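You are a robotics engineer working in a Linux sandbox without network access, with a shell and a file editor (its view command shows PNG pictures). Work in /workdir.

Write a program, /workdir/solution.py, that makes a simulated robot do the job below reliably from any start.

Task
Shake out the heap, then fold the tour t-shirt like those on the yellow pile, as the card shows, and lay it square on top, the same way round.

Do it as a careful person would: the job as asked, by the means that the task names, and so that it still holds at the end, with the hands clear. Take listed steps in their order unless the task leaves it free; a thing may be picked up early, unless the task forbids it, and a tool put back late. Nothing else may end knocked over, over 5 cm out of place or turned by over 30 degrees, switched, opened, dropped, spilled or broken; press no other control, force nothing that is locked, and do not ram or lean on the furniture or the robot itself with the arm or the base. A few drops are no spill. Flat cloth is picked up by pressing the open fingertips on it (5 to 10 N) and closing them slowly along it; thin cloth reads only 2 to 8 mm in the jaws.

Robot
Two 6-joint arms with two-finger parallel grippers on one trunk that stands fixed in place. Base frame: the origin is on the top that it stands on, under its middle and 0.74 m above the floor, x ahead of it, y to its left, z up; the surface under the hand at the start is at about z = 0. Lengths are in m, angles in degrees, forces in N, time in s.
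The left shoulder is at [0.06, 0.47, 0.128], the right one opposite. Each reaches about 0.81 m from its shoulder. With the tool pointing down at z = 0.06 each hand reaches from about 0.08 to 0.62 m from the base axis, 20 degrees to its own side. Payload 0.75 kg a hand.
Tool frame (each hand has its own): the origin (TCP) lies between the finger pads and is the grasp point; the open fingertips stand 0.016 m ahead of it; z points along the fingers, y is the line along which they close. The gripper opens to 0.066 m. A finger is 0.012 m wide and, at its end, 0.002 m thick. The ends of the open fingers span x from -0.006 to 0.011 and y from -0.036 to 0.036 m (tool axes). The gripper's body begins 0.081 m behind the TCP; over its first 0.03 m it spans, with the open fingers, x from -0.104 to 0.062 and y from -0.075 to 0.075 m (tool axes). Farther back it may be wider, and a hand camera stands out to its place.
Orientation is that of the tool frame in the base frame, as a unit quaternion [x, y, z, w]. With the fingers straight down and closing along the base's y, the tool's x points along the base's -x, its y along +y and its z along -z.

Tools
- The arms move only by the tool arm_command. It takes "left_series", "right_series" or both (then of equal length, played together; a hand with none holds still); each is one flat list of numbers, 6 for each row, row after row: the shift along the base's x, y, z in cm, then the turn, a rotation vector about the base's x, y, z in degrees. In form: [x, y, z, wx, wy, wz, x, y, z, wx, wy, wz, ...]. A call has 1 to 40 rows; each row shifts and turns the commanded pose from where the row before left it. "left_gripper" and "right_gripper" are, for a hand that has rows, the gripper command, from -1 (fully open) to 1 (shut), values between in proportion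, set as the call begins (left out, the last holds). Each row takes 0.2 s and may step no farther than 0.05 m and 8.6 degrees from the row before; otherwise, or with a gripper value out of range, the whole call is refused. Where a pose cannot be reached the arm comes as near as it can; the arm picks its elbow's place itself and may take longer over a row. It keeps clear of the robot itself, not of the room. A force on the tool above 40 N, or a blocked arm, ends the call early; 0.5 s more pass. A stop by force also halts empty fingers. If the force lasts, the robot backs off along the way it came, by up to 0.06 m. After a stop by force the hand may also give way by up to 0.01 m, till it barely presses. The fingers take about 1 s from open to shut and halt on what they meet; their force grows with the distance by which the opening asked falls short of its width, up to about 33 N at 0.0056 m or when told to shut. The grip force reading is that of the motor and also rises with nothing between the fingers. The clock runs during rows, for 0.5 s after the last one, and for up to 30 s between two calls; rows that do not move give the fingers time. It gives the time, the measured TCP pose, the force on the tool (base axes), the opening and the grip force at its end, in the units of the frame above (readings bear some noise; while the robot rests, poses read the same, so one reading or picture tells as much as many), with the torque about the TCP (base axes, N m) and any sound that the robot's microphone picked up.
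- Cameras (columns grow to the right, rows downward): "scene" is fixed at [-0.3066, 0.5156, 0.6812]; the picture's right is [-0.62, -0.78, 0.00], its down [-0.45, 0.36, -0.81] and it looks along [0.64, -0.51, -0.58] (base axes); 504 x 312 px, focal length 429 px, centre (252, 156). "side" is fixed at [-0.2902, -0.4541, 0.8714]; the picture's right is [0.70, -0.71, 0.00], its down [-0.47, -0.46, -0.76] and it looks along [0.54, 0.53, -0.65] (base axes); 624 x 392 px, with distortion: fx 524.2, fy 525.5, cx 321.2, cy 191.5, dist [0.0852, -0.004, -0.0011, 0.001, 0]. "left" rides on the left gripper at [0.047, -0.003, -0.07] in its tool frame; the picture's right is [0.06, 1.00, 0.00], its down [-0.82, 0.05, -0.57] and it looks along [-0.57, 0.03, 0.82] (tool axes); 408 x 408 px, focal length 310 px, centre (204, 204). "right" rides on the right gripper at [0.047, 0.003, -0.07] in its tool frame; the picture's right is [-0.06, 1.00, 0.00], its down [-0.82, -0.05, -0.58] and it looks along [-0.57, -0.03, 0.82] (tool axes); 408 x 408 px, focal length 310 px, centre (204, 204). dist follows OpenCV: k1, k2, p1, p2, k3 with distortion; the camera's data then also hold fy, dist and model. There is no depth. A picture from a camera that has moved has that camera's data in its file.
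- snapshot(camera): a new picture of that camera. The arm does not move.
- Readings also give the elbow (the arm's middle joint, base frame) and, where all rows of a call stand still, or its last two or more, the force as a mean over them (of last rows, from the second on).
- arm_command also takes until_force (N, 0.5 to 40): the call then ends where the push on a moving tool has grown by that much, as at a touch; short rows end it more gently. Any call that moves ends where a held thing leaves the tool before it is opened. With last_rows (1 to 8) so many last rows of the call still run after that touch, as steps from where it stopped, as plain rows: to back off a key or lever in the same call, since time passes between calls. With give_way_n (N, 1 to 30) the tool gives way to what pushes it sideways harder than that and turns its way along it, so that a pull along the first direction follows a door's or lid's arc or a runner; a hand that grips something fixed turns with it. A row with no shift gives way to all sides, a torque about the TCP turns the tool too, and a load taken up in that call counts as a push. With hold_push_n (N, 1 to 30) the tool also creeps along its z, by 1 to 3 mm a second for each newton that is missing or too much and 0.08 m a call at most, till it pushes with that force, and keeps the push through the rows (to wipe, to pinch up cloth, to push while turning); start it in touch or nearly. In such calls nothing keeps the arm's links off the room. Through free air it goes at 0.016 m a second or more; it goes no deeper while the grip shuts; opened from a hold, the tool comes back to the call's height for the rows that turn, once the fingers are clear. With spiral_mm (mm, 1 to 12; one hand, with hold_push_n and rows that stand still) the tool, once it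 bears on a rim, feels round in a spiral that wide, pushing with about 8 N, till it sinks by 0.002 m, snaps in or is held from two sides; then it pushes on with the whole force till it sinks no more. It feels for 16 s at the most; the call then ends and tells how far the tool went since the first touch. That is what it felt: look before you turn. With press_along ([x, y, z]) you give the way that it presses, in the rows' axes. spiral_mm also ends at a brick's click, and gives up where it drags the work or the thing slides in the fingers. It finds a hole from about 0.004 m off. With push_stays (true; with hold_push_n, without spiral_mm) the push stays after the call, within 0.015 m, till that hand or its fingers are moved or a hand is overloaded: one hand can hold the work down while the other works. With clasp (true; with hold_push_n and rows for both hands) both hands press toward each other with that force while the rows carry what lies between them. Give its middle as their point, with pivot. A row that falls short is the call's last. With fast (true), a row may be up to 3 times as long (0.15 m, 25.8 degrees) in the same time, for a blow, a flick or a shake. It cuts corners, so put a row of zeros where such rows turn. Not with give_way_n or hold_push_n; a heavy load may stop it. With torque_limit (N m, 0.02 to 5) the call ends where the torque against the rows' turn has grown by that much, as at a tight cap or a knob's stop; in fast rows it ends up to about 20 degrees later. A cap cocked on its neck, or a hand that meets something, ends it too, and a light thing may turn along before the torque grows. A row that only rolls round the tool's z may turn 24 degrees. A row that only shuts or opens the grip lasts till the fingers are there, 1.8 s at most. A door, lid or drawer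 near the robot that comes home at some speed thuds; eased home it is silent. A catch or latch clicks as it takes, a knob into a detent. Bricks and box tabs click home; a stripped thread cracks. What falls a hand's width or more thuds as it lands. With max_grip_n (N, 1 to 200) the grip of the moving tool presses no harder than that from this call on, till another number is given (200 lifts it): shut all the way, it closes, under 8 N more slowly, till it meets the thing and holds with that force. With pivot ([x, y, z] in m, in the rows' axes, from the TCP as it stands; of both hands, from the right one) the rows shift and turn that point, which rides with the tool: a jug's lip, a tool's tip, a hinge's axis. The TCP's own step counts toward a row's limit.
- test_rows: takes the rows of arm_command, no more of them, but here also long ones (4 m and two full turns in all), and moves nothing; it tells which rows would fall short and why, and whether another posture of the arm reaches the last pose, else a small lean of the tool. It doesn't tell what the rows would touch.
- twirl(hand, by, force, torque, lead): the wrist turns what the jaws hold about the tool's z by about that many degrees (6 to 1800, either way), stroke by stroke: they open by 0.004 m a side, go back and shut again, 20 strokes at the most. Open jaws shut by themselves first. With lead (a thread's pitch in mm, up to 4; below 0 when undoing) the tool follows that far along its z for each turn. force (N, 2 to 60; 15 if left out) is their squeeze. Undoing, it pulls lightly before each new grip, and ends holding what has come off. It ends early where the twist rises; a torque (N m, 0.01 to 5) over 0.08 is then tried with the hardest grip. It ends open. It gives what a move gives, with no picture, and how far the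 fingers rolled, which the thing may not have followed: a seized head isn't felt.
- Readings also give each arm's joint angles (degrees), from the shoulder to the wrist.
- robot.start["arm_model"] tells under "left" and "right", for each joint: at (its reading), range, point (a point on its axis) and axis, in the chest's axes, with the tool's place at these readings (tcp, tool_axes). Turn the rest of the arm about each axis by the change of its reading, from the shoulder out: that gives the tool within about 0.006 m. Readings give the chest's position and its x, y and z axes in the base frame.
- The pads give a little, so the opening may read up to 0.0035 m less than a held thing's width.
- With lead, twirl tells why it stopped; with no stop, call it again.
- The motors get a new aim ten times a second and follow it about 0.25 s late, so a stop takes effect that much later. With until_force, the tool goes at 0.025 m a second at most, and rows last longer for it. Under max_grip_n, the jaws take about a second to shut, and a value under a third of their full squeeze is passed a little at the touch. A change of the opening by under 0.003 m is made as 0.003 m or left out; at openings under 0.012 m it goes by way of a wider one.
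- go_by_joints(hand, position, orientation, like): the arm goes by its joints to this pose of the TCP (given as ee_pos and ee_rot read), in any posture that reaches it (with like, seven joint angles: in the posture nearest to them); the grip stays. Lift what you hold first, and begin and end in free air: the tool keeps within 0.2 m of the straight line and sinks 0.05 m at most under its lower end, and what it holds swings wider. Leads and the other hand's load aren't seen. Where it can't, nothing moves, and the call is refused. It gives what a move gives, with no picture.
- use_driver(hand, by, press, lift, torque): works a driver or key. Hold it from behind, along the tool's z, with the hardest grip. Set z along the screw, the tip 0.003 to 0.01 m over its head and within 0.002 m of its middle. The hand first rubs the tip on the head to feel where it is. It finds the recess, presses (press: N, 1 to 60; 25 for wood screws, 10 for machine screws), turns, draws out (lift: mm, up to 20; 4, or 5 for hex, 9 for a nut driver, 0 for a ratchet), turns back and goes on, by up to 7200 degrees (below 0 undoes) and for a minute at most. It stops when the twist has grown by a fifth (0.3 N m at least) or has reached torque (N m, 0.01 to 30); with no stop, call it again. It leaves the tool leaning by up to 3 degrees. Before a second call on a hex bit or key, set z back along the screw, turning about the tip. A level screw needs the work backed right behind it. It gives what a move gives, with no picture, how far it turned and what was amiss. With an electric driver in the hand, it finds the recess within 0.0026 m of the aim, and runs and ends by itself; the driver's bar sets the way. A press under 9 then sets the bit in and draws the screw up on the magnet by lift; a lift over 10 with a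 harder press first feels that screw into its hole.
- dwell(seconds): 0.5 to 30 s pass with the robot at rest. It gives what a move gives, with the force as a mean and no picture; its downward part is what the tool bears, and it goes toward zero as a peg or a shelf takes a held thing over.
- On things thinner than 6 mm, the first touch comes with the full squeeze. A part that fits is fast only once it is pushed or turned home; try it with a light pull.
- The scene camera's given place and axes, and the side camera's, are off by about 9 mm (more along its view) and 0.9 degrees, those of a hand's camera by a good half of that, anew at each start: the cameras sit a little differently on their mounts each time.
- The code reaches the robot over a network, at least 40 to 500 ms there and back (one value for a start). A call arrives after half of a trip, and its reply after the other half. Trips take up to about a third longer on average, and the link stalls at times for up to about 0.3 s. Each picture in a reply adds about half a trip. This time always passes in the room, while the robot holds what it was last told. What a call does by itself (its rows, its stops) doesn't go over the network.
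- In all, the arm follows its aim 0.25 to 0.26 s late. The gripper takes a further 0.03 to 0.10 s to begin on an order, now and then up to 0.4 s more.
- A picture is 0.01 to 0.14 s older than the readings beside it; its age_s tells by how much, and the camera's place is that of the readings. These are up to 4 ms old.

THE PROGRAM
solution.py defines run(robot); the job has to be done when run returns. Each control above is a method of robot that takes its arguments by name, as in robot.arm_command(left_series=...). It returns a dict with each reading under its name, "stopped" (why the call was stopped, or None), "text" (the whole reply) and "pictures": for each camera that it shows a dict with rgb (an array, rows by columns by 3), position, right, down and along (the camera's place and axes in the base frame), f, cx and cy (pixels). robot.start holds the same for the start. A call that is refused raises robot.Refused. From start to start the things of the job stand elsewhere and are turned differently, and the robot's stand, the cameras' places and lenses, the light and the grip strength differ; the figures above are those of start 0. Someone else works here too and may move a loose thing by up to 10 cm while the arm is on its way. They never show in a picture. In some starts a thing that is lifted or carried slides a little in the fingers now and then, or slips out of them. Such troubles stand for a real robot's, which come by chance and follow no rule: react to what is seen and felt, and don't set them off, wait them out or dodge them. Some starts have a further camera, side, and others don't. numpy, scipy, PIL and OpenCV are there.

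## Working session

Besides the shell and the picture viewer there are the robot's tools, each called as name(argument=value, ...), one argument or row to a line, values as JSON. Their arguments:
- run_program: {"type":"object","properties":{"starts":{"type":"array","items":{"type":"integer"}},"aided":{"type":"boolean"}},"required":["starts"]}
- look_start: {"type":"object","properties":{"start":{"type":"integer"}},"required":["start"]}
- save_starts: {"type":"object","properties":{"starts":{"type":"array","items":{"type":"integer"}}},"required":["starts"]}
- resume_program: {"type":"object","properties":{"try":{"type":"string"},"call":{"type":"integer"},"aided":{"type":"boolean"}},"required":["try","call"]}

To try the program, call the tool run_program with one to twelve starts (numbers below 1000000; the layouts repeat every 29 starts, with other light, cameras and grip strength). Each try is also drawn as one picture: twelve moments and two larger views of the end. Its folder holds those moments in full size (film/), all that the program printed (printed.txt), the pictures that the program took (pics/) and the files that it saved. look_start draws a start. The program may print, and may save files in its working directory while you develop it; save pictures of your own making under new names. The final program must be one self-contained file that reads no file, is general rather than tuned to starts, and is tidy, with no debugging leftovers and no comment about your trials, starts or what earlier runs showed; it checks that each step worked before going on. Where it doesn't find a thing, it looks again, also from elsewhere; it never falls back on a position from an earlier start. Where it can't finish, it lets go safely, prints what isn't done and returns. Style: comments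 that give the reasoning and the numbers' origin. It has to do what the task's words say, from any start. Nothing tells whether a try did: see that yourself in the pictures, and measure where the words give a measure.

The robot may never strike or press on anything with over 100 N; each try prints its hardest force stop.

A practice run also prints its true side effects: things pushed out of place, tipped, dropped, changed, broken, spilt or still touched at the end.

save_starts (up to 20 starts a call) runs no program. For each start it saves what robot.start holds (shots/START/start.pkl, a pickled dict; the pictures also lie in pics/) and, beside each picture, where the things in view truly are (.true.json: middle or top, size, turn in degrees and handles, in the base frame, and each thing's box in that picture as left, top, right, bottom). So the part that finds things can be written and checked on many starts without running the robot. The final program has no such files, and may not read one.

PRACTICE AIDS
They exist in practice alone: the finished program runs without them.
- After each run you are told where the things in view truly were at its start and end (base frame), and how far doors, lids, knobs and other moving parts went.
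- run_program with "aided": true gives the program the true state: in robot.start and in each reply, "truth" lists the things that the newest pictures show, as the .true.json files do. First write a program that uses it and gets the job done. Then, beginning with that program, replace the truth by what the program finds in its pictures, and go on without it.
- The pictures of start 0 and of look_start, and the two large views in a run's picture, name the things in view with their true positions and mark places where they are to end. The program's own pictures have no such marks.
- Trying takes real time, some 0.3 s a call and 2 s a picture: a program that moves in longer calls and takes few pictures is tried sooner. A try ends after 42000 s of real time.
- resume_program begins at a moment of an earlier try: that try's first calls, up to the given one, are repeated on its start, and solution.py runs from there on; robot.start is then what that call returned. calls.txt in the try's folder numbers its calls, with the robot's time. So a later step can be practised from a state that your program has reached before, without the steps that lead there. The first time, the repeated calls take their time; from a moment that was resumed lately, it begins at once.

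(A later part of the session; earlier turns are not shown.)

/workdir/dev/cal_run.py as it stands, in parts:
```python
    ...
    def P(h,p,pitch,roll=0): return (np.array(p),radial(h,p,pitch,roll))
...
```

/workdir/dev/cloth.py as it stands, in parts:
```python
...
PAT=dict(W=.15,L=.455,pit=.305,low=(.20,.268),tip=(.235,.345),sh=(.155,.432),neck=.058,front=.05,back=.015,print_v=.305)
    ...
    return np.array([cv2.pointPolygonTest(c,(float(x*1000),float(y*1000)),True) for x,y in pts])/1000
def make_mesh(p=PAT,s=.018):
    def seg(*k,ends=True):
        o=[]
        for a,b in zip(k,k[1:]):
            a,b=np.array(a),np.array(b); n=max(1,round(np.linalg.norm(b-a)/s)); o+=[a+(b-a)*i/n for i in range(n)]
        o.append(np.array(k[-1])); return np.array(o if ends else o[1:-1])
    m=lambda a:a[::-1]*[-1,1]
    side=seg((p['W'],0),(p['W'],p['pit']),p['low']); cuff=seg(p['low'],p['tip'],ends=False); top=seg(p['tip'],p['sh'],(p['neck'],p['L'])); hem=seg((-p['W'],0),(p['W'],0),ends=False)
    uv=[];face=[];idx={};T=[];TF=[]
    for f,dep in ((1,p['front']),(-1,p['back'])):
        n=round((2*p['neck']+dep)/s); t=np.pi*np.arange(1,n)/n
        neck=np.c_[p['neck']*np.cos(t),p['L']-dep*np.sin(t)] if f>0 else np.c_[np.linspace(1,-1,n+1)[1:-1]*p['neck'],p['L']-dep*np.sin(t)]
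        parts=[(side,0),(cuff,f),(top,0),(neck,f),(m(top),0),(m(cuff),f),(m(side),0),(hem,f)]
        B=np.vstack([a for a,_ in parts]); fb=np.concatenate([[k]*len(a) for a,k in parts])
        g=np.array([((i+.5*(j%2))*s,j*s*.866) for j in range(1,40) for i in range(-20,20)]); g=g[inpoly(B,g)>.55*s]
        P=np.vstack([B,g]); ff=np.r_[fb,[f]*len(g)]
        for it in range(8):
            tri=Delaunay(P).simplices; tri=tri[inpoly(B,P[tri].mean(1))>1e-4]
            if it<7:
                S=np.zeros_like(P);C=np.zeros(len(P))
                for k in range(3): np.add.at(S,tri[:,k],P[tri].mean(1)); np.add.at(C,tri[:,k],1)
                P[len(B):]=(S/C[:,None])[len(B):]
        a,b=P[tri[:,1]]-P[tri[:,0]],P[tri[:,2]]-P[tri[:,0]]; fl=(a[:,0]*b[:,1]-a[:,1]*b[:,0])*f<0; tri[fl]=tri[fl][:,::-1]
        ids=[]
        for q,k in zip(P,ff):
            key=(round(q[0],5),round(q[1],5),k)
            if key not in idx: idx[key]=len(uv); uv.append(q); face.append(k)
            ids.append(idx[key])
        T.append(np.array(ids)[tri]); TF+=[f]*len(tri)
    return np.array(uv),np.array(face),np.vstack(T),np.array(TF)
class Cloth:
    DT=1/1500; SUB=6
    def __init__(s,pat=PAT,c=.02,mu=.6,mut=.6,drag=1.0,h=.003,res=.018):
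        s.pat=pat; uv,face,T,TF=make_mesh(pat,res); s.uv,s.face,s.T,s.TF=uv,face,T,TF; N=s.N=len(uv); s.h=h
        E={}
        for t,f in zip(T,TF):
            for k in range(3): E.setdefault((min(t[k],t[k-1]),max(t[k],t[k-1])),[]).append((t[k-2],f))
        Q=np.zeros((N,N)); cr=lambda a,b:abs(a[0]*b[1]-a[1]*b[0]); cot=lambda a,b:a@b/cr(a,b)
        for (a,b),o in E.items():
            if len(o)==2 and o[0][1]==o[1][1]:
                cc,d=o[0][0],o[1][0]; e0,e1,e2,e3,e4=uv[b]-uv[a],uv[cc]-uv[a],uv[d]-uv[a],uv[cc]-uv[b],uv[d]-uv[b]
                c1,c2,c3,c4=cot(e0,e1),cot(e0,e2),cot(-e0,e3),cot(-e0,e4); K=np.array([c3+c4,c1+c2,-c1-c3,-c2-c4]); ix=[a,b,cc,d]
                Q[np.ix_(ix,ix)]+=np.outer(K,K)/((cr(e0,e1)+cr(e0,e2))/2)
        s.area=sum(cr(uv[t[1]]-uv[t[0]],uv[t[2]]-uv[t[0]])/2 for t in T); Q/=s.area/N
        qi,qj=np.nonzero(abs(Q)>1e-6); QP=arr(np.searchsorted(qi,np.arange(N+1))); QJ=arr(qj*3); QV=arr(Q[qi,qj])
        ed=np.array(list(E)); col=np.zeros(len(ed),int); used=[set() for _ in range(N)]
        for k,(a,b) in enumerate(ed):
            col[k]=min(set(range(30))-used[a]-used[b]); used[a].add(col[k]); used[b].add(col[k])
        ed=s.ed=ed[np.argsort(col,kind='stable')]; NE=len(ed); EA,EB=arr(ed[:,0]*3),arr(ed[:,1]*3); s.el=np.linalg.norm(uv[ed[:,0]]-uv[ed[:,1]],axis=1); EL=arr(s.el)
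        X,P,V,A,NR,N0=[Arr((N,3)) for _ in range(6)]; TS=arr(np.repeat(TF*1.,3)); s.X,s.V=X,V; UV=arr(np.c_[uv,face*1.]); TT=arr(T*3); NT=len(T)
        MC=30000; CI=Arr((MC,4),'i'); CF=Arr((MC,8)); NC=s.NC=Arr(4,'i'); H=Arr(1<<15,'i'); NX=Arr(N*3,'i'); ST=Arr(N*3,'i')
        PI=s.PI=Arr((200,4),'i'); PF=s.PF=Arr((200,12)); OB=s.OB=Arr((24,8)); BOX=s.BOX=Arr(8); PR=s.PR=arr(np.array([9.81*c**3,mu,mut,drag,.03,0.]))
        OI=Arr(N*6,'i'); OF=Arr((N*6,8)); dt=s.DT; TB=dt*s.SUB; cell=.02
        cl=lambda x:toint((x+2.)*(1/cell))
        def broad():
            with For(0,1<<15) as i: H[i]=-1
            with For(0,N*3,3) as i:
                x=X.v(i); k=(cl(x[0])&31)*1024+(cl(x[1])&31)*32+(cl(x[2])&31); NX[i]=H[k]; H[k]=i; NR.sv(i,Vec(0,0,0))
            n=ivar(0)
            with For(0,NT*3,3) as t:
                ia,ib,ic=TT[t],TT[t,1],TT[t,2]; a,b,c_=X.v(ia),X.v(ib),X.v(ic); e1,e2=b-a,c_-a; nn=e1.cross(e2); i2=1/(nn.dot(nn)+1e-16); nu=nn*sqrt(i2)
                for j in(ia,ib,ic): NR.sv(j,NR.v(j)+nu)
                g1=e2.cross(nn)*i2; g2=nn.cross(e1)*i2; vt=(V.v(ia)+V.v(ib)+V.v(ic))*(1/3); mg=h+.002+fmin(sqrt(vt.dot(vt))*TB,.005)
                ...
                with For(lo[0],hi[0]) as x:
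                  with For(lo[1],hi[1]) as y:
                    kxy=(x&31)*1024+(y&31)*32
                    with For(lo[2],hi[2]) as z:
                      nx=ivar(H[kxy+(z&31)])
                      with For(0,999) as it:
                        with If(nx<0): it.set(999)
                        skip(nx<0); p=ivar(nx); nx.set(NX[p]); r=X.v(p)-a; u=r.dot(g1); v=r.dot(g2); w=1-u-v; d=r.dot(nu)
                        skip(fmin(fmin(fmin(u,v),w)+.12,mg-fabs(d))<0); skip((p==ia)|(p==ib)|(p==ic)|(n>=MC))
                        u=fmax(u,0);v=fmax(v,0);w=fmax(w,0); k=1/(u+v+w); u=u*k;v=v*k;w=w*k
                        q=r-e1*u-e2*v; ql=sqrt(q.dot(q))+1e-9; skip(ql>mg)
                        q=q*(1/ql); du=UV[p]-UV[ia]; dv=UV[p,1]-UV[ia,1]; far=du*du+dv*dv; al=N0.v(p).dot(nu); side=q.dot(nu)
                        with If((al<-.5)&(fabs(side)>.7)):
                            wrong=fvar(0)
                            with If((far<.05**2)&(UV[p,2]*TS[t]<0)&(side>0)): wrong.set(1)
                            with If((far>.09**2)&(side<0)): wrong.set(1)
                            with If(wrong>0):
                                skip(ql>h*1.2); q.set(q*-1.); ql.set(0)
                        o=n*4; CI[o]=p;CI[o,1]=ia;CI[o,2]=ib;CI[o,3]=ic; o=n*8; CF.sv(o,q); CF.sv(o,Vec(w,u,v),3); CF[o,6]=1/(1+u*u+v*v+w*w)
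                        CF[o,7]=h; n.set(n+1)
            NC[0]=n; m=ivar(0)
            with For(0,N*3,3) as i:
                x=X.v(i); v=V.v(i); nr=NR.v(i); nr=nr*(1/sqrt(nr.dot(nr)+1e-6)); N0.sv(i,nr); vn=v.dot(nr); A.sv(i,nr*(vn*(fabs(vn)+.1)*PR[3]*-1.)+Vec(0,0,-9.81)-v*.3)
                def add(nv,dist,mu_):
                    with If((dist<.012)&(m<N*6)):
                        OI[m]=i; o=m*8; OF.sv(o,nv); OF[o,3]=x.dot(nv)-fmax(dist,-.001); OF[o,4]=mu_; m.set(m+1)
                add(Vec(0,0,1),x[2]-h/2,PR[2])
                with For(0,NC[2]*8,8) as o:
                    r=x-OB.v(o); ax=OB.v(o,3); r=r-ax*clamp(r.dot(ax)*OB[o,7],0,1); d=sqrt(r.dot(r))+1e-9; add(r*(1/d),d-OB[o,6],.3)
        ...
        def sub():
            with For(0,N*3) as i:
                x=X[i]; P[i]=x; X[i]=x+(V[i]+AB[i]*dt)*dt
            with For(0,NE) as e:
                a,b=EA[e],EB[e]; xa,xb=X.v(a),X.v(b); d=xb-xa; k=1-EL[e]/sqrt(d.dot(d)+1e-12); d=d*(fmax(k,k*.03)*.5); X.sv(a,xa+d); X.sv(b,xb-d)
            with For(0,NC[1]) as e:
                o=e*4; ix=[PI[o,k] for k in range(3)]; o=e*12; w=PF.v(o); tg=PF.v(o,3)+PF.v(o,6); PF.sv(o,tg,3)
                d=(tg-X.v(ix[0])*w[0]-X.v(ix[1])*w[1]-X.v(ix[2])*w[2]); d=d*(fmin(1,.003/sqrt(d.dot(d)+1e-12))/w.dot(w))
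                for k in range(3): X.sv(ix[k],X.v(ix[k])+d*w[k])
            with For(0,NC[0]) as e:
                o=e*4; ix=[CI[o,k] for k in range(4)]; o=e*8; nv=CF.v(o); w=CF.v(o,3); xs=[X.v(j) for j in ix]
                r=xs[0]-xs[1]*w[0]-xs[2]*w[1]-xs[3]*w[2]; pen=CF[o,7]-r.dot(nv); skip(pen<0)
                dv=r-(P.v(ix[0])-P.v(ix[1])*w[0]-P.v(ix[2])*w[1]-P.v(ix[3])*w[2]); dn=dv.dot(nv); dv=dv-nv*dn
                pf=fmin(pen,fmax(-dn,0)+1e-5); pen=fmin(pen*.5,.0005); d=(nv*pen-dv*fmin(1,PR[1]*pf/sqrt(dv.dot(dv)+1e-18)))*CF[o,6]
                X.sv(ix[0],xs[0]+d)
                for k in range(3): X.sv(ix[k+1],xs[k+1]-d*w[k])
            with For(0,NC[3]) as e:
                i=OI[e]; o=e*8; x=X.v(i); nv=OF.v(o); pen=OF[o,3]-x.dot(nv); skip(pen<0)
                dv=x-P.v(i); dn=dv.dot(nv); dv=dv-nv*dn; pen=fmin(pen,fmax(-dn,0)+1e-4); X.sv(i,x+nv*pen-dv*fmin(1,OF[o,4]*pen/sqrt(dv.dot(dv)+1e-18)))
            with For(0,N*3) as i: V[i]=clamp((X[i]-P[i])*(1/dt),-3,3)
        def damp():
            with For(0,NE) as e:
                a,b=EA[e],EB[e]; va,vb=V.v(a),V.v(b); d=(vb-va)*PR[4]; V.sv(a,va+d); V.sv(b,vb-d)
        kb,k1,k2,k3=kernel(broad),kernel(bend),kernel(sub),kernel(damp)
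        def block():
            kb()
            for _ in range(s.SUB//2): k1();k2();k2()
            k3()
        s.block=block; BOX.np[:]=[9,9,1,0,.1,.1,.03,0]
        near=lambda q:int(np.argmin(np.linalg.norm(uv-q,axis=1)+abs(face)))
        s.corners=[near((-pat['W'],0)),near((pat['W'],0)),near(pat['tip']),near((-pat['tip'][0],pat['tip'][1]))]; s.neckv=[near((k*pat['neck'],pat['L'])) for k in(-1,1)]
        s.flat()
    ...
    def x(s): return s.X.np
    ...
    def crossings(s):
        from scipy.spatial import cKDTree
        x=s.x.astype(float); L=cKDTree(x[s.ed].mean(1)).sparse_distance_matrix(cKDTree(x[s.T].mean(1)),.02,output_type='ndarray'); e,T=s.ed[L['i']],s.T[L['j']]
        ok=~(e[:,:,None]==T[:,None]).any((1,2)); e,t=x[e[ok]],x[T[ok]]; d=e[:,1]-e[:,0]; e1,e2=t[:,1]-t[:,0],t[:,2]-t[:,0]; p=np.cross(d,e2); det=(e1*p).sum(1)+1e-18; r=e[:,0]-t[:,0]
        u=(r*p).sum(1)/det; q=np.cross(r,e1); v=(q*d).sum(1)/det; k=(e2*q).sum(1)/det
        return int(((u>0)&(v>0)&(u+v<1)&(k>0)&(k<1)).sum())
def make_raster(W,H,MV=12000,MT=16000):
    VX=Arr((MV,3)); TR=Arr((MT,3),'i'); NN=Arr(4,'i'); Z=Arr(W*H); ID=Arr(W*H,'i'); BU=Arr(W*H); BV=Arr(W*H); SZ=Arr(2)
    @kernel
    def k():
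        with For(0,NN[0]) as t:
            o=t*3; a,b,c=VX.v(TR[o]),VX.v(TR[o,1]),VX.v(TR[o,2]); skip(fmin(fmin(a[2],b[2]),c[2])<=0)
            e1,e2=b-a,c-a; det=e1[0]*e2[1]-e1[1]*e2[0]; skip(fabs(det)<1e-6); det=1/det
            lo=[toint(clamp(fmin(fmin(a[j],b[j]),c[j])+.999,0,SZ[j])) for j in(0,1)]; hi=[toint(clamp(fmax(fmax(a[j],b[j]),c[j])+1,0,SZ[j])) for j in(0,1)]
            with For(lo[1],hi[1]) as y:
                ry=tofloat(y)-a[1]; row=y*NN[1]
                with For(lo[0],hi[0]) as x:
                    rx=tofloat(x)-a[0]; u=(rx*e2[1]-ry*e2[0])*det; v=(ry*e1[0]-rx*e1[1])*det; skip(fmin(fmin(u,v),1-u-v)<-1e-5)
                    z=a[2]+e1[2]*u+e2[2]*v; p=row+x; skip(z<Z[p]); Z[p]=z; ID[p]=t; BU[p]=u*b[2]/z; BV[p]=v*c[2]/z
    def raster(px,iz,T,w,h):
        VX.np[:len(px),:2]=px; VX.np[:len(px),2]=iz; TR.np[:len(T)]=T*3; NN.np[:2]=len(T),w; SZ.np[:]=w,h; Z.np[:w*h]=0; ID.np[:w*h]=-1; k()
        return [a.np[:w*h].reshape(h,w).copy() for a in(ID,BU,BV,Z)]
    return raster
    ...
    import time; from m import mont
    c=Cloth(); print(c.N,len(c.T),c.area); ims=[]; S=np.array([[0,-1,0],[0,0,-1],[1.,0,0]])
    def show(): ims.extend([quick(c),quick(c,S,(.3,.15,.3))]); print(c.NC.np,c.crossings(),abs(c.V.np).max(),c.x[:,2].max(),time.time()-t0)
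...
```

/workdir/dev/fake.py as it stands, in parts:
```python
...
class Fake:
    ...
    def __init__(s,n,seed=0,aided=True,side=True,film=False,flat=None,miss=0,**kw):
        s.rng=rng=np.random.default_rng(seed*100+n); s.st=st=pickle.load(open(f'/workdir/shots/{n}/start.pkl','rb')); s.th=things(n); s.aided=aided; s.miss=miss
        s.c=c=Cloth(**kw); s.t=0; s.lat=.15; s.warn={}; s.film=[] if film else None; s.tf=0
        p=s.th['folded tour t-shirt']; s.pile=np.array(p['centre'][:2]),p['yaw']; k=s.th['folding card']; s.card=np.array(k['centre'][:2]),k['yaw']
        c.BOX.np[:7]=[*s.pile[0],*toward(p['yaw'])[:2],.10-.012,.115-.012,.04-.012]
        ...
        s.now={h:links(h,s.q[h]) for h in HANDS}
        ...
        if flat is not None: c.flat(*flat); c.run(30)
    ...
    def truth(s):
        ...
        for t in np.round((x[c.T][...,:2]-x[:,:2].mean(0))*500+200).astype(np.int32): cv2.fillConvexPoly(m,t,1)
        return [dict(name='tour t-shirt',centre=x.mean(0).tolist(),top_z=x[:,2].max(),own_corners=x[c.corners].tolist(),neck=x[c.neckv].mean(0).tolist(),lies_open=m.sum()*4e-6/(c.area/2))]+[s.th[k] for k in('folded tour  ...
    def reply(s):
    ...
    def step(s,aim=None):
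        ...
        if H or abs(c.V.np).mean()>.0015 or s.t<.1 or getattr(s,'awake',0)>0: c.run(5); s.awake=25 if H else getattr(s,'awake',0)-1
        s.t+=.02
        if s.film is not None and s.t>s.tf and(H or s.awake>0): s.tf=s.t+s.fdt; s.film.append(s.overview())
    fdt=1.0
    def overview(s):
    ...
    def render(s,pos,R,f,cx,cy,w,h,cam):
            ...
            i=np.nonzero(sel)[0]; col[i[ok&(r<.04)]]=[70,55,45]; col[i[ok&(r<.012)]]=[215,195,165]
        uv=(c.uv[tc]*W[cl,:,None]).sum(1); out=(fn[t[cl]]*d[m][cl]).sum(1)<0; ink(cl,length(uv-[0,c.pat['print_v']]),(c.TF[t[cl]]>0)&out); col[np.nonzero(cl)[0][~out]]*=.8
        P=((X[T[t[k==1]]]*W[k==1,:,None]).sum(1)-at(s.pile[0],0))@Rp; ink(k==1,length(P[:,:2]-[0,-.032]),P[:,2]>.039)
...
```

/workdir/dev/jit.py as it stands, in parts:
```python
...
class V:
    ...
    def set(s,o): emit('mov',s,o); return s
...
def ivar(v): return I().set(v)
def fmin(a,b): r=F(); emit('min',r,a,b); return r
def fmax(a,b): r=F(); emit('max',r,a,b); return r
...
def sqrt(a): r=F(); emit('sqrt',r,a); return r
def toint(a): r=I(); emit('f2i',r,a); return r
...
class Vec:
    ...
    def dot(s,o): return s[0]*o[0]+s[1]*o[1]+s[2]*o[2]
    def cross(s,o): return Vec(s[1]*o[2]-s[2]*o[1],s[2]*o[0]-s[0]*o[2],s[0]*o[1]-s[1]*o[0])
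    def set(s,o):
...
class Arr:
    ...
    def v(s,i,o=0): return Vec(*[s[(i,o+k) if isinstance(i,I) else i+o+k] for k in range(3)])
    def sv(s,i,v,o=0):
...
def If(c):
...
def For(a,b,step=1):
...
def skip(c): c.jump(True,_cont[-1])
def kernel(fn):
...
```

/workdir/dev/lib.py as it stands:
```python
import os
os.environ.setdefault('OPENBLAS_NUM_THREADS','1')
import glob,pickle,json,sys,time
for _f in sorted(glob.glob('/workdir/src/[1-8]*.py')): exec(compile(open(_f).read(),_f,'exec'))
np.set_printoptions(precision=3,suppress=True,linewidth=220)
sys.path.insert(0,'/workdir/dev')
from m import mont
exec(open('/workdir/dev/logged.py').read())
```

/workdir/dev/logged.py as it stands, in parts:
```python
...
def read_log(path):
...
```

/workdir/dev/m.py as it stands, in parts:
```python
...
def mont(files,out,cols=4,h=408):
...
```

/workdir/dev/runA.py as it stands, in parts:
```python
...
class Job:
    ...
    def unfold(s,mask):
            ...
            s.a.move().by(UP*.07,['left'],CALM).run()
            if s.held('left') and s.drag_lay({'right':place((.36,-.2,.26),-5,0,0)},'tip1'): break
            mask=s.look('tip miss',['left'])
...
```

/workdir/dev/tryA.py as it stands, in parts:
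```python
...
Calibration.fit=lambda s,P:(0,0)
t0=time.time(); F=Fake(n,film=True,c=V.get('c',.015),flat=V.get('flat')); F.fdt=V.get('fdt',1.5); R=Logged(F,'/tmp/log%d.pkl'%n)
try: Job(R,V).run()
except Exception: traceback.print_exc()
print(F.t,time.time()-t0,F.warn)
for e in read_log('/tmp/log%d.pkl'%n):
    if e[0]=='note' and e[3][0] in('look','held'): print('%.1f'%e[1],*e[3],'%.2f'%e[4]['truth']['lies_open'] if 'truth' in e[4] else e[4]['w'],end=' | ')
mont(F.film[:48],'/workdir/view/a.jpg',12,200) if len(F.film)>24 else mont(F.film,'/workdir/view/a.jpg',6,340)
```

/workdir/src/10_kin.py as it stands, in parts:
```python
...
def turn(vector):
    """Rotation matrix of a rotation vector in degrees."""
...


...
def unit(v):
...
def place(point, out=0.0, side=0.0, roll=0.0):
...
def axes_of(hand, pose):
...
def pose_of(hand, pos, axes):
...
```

View /workdir/view/a.jpg

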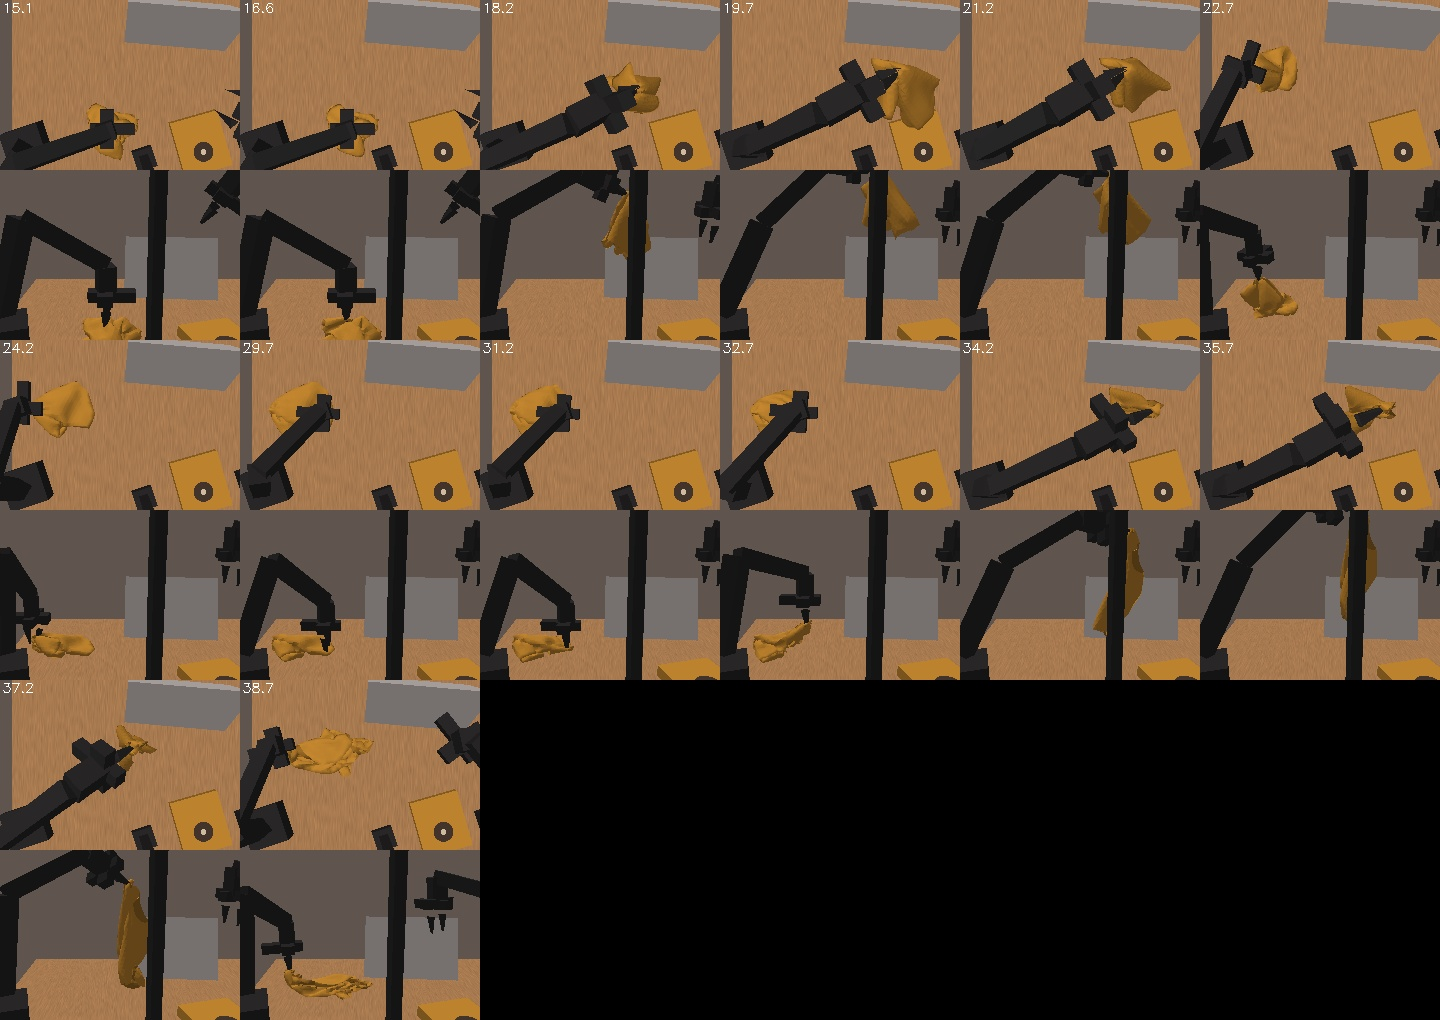

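```bash
cd /workdir/dev; python3 - <<'EOF'
s=open('cloth.py').read()
s=s.replace("skip((p==ia)|(p==ib)|(p==ic)|(n>=MC))","skip((p==ia)|(p==ib)|(p==ic)|(n>=MC)); skip(GH[p]*GH[ia]>.5)")
s=s.replace("OI=Arr(N*6,'i');","GH=s.GH=Arr((N,3)); OI=Arr(N*6,'i');")
s=s.replace("        return int(((u>0)&(v>0)&(u+v<1)&(k>0)&(k<1)).sum())","""        hit=(u>0)&(v>0)&(u+v<1)&(k>0)&(k<1); s.hit=np.r_[s.ed[L['i']][ok][hit].ravel(),T[ok][hit].ravel()]; return int(hit.sum())
    def ghost(s):
        g=np.zeros(s.N,bool)
        if s.x[:,2].max()>.25 and s.crossings():
            g[s.hit]=True; g[s.ed[g[s.ed].any(1)].ravel()]=True; g&=s.x[:,2]>.05
        s.GH.np[:,0]=g""")
s=s.replace("fmax(k,k*.03)","fmax(k,k*.15)")
open('cloth.py','w').write(s)
s=open('fake.py').read()
s=s.replace("        s.t+=.02\n","        s.t+=.02\n        if round(s.t/.02)%8==0: c.ghost()\n")
open('fake.py','w').write(s)
EOF
python3 - <<'EOF'
from lib import *
L=read_log('/tmp/log0.pkl'); print([e[4] for e in L if e[0]=='note' and e[3][0]=='cal'][0]['wood'])
mont([p['rgb'][...,::-1].copy() for e in L if e[0]=='snapshot' for p in e[4]['pictures'].values()][-8:],'/workdir/view/a.jpg',4,250)
EOF
```

```text
{'side': np.float64(0.41000000000000014), 'scene': np.float64(0.43000000000000016), 'right': np.float64(0.3900000000000001), 'left': np.float64(0.3500000000000001)}
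```

View /workdir/view/a.jpg

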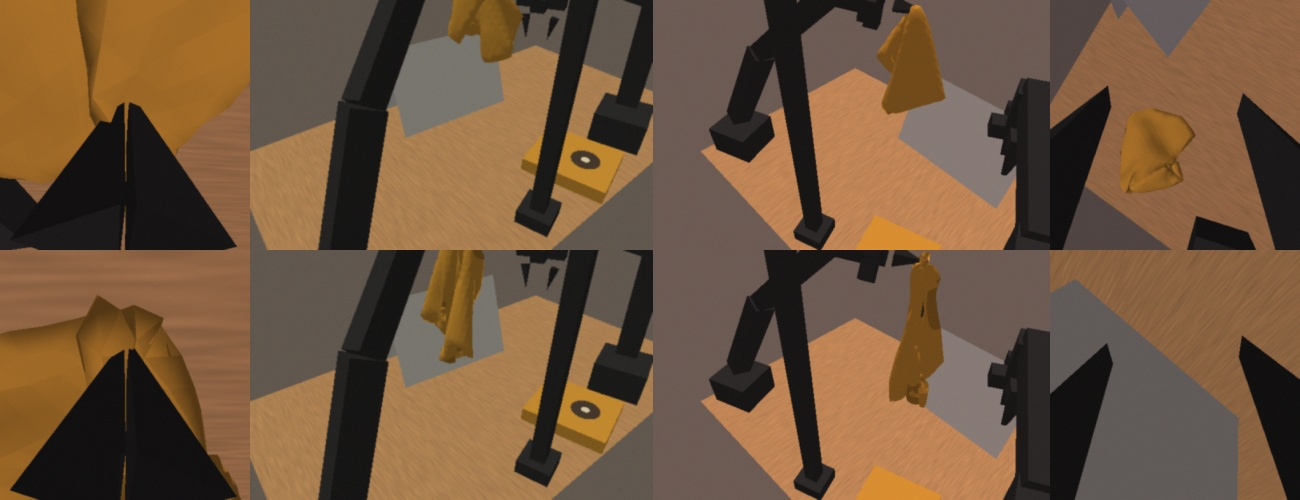

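```bash
cd /workdir/dev; cat >> ../src/30_arms.py <<'EOF'


def viewing(hand, point, target, roll):
    """The pose at point, near the roll given, from which the hand's camera looks at the target."""
    point = np.asarray(point, float)
    axes = axes_of(hand, place(point, roll=roll))
    for _ in range(3):
        offset, camera = MOUNT[hand]
        sight = unit(np.subtract(target, point + axes @ offset))
        axes = turn(np.degrees(np.cross(axes @ camera[:, 2], sight))) @ axes
    return pose_of(hand, point, axes)
EOF
sed -i "s/place((.36,-.2,.26),-5,0,0)/viewing('right',(.34,-.14,.27),(.37,.04,0),-35)/g" runA.py; python3 tryA.py 0
```

```text
50.880000000002354 84.84202456474304 {}
20.3 held {'left': 0.002} | 23.6 held {'left': 0.002} | 27.0 look lay1 0.09 | 33.3 held {'left': np.float64(0.0)} | 36.9 look tip miss 0.02 | 42.3 held {'left': 0.002} | 46.4 held {'left': 0.002} | 50.5 held {'left': 0.002} | 50.5 look lay2 0.03 | Traceback (most recent call last):
  File "/workdir/dev/tryA.py", line 7, in <module>
    try: Job(R,V).run()
         ~~~~~~~~~~~~^^
  File "<string>", line 153, in run
  File "<string>", line 75, in unfold
  File "<string>", line 57, in pose
lib.Trouble: reach right [0.38  0.532]
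```

View /workdir/view/a.jpg

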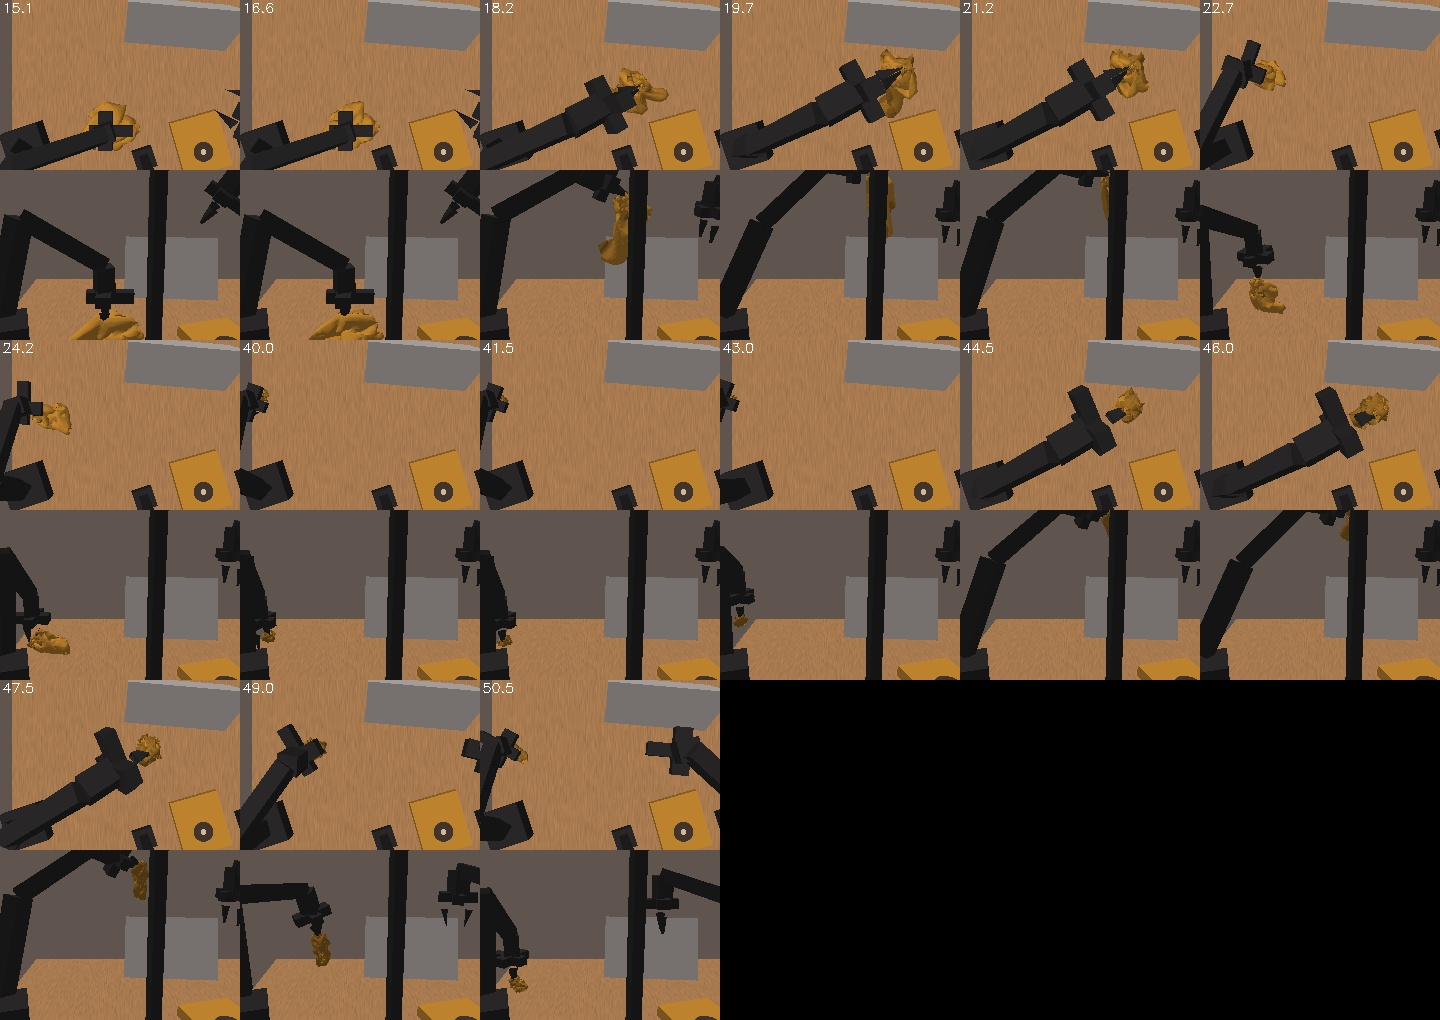

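```bash
cd /workdir/dev; python3 - <<'EOF'
s=open('cloth.py').read()
a=s.index("                        q=q*(1/ql); du=UV"); b=s.index("            NC[0]=n; m=ivar(0)")
s=s[:a]+"""                        q=q*(1/ql); o=n*4; CI[o]=p;CI[o,1]=ia;CI[o,2]=ib;CI[o,3]=ic; o=n*10; CF.sv(o,q); CF[o,3]=1.; CF.sv(o,Vec(-w,-u,-v),4); CF[o,7]=1/(1+u*u+v*v+w*w)
                        CF[o,8]=h; n.set(n+1)
            with For(0,NC[4]*2,2) as e:
                e1,e2=EP[e],EP[e,1]; ia,ib,ic,id_=EA[e1],EB[e1],EA[e2],EB[e2]; a,c_=X.v(ia),X.v(ic); d1,d2,r=X.v(ib)-a,X.v(id_)-c_,a-c_
                aa,bb,ee,cc,ff=d1.dot(d1),d1.dot(d2),d2.dot(d2),d1.dot(r),d2.dot(r); den=1/(aa*ee-bb*bb+1e-12); u=(bb*ff-cc*ee)*den; v=(aa*ff-bb*cc)*den
                skip(fmin(fmin(u,1-u),fmin(v,1-v))<-.05); q=r+d1*u-d2*v; ql=sqrt(q.dot(q))+1e-9; skip((ql>h+.003)|(n>=MC))
                o=n*4; CI[o]=ia;CI[o,1]=ib;CI[o,2]=ic;CI[o,3]=id_; o=n*10; CF.sv(o,q*(1/ql)); CF[o,3]=1-u; CF.sv(o,Vec(u,v-1,-v),4); CF[o,7]=1/(2-2*u*(1-u)-2*v*(1-v)); CF[o,8]=h*.8; n.set(n+1)
"""+s[b:]
s=s.replace("; skip(GH[p]*GH[ia]>.5)","").replace("CF=Arr((MC,8)); NC=s.NC=Arr(4,'i')","CF=Arr((MC,10)); NC=s.NC=Arr(6,'i'); EP=Arr(300000,'i'); EM=Arr((NE,3)); EN=Arr(NE,'i')")
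s=s.replace("        def broad():","""        def pairs():
            ce=lambda x:toint((x+2.)*(1/(res+.006))); n=ivar(0)
            with For(0,1<<15) as i: H[i]=-1
            with For(0,NE) as e:
                ia,ib=EA[e],EB[e]; x=(X.v(ia)+X.v(ib))*.5; EM.sv(e*3,x); c0=[ce(x[k]) for k in range(3)]
                with For(c0[0]-1,c0[0]+2) as i:
                  with For(c0[1]-1,c0[1]+2) as j:
                    kxy=(i&31)*1024+(j&31)*32
                    with For(c0[2]-1,c0[2]+2) as z:
                      nx=ivar(H[kxy+(z&31)])
                      with For(0,999) as it:
                        with If(nx<0): it.set(999)
                        skip(nx<0); p=ivar(nx); nx.set(EN[p]); r=EM.v(p*3)-x; skip(r.dot(r)>(res+.003)**2); ic,id_=EA[p],EB[p]
                        skip((ia==ic)|(ia==id_)|(ib==ic)|(ib==id_)|(n>149990)); EP[n*2]=e; EP[n*2,1]=p; n.set(n+1)
                k=(c0[0]&31)*1024+(c0[1]&31)*32+(c0[2]&31); EN[e]=H[k]; H[k]=e
            NC[4]=n
        def broad():""")
a=s.index("                o=e*4; ix=[CI[o,k] for k in range(4)]"); b=s.index("            with For(0,NC[3]) as e:")
s=s[:a]+"""                o=e*4; ix=[CI[o,k] for k in range(4)]; o=e*10; nv=CF.v(o); w=[CF[o,3+k] for k in range(4)]; xs=[X.v(j) for j in ix]
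                r=xs[0]*w[0]+xs[1]*w[1]+xs[2]*w[2]+xs[3]*w[3]; pen=CF[o,8]-r.dot(nv); skip(pen<0)
                dv=r-(P.v(ix[0])*w[0]+P.v(ix[1])*w[1]+P.v(ix[2])*w[2]+P.v(ix[3])*w[3]); dn=dv.dot(nv); dv=dv-nv*dn
                pen=fmin(pen,fmax(-dn,0)+pen*pen*(.15/h)); d=(nv*pen-dv*fmin(1,PR[1]*pen/sqrt(dv.dot(dv)+1e-18)))*CF[o,7]
                for k in range(4): X.sv(ix[k],xs[k]+d*w[k])
"""+s[b:]
s=s.replace("kb,k1,k2,k3=kernel(broad)","kp=kernel(pairs); s.nb=0; kb,k1,k2,k3=kernel(broad)").replace("            kb()\n","            if s.nb%3==0: kp()\n            kb(); s.nb+=1\n")
s=s.replace("def make_mesh(p=PAT,s=.018):","def make_mesh(p=PAT,s=.018,layers=2):").replace("for f,dep in ((1,p['front']),(-1,p['back'])):","for f,dep in ((1,p['front']),(-1,p['back'])) if layers==2 else ((1,p['back']),):")
s=s.replace("h=.003,res=.018):","h=.0035,res=.018,layers=2):").replace("make_mesh(pat,res);","make_mesh(pat,res,layers); s.layers=layers;")
s=s.replace("c=Cloth(); print","import sys; c=Cloth(**eval('dict(%s)'%sys.argv[1])); print")
a=s.index("    def ghost(s)"); b=s.index("def make_raster"); s=s[:a]+s[b:]
open('cloth.py','w').write(s)
s=open('fake.py').read()
s=s.replace("        if round(s.t/.02)%8==0: c.ghost()\n","").replace("(c.area/2)","(c.area/c.layers)").replace("col[np.nonzero(cl)[0][~out]]*=.8","col[np.nonzero(cl)[0][~out]]*=1-.2*(c.layers-1)")
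open('fake.py','w').write(s)
EOF
python3 cloth.py "layers=1,h=.006,c=.02"; python3 cloth.py "c=.02"
```

```text
573 1044 0.14955282401438683
[   0    0    0  573 3063    0] 0 0.0 0.003 0.06236004829406738
[ 1208     0     0     0 10180     0] 0 0.06532715 0.45815602 0.5333054065704346
[  904     0     0   189 11888     0] 0 0.017391646 0.092170544 0.9446609020233154
[ 454    0    0    0 6831    0] 0 0.19382651 0.65241164 1.7117202281951904
[  902     0     0   244 11305     0] 11 0.01756033 0.09245025 2.0904922485351562
[ 187    0    0  572 3672    0] 0 0.0017152894 0.01743853 2.298489809036255
1065 2064 0.29619557454309875
[17214     0     0  1065 27218     0] 0 0.0005331681 0.005172818 0.36826467514038086
[ 4558     0     0     0 37167     0] 0 0.048263155 0.4584931 1.6619634628295898
[ 2866     0     0   315 38830     0] 4 0.022743676 0.07901316 2.6097166538238525
[ 2803     0     0     0 28939     0] 4 0.13302697 0.6457261 4.633293151855469
[ 4555     0     0   461 36141     0] 19 0.021776777 0.08283204 5.568451881408691
[13147     0     0  1065 27195     0] 0 7.6711556e-05 0.0077387886 6.658461809158325
```

View /workdir/view/a.jpg

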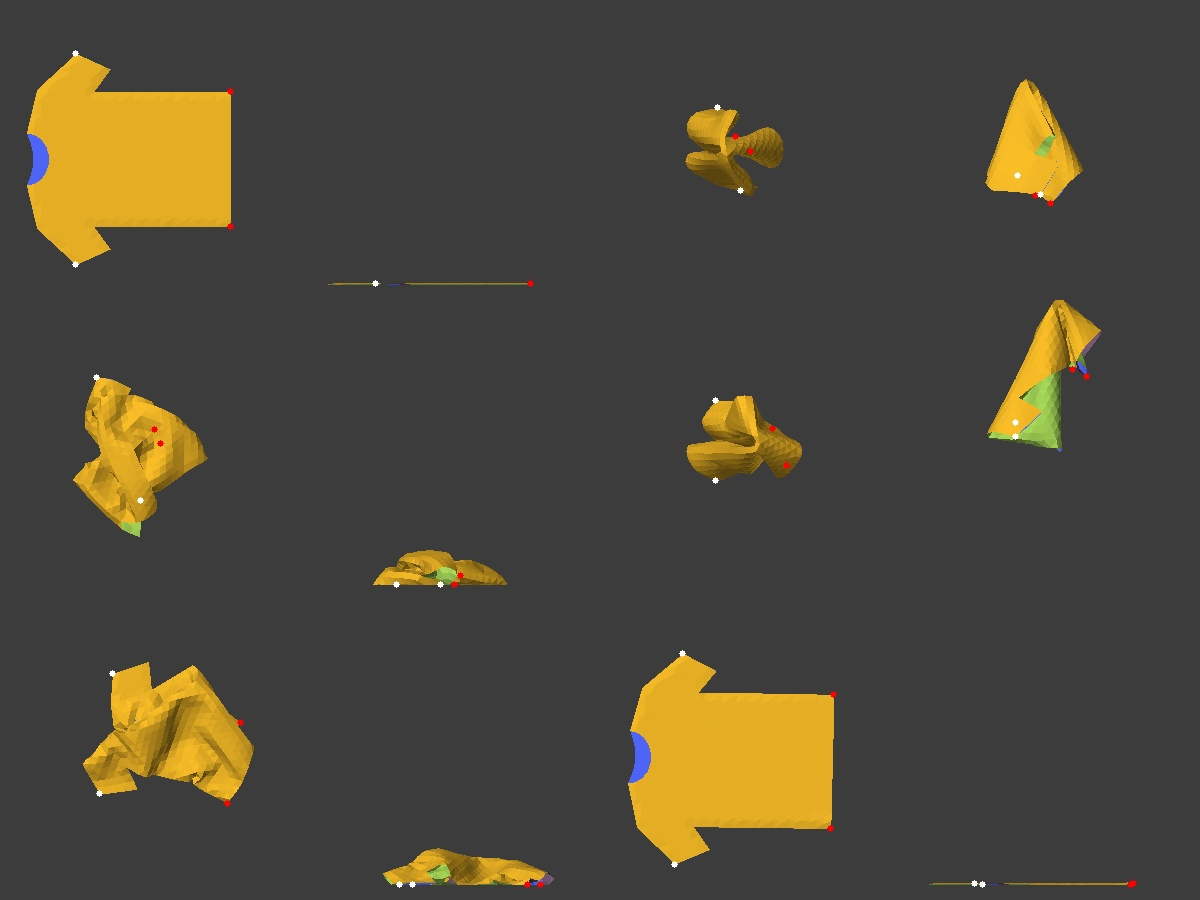

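```bash
cd /workdir/dev; sed -i "s/s.c=c=Cloth(\*\*kw)/s.c=c=Cloth(**kw)/" fake.py; sed -i "s/F=Fake(n,film=True,c=V.get('c',.015)/F=Fake(n,film=True,c=V.get('c',.016)/; s/^print(F.t,/print(F.c.crossings(),F.t,/; s/F.film\[:48\],'\/workdir\/view\/a.jpg',12,200/F.film[V.get('f0',0):][:48],'\/workdir\/view\/a.jpg',12,190/" tryA.py; python3 tryA.py 0
```

```text
40 90.75999999999908 41.58031439781189 {'right card': (0.019, 44.3)}
20.3 held {'left': 0.002} | 23.6 held {'left': 0.002} | 27.0 look lay1 0.29 | 32.1 held {'left': 0.002} | 35.9 held {'left': 0.002} | 40.0 held {'left': 0.002} | 40.0 look lay2 0.42 | 45.8 held {'right': 0.002} | 50.9 held {'left': 0.002, 'right': 0.002} | 53.2 look diagonal 0.54 | 59.2 held {'left': 0.002} | 62.1 look fetch 0.54 | 68.1 held {'left': 0.002} | 71.2 look fetch 0.54 | 77.4 held {'left': 0.002} | 80.5 look fetch 0.54 | 86.9 held {'left': 0.002} | 90.2 look fetch 0.55 | Traceback (most recent call last):
  File "/workdir/dev/tryA.py", line 7, in <module>
    try: Job(R,V).run()
         ~~~~~~~~~~~~^^
  File "<string>", line 155, in run
  File "<string>", line 94, in hem_hold
lib.Trouble: hem
```

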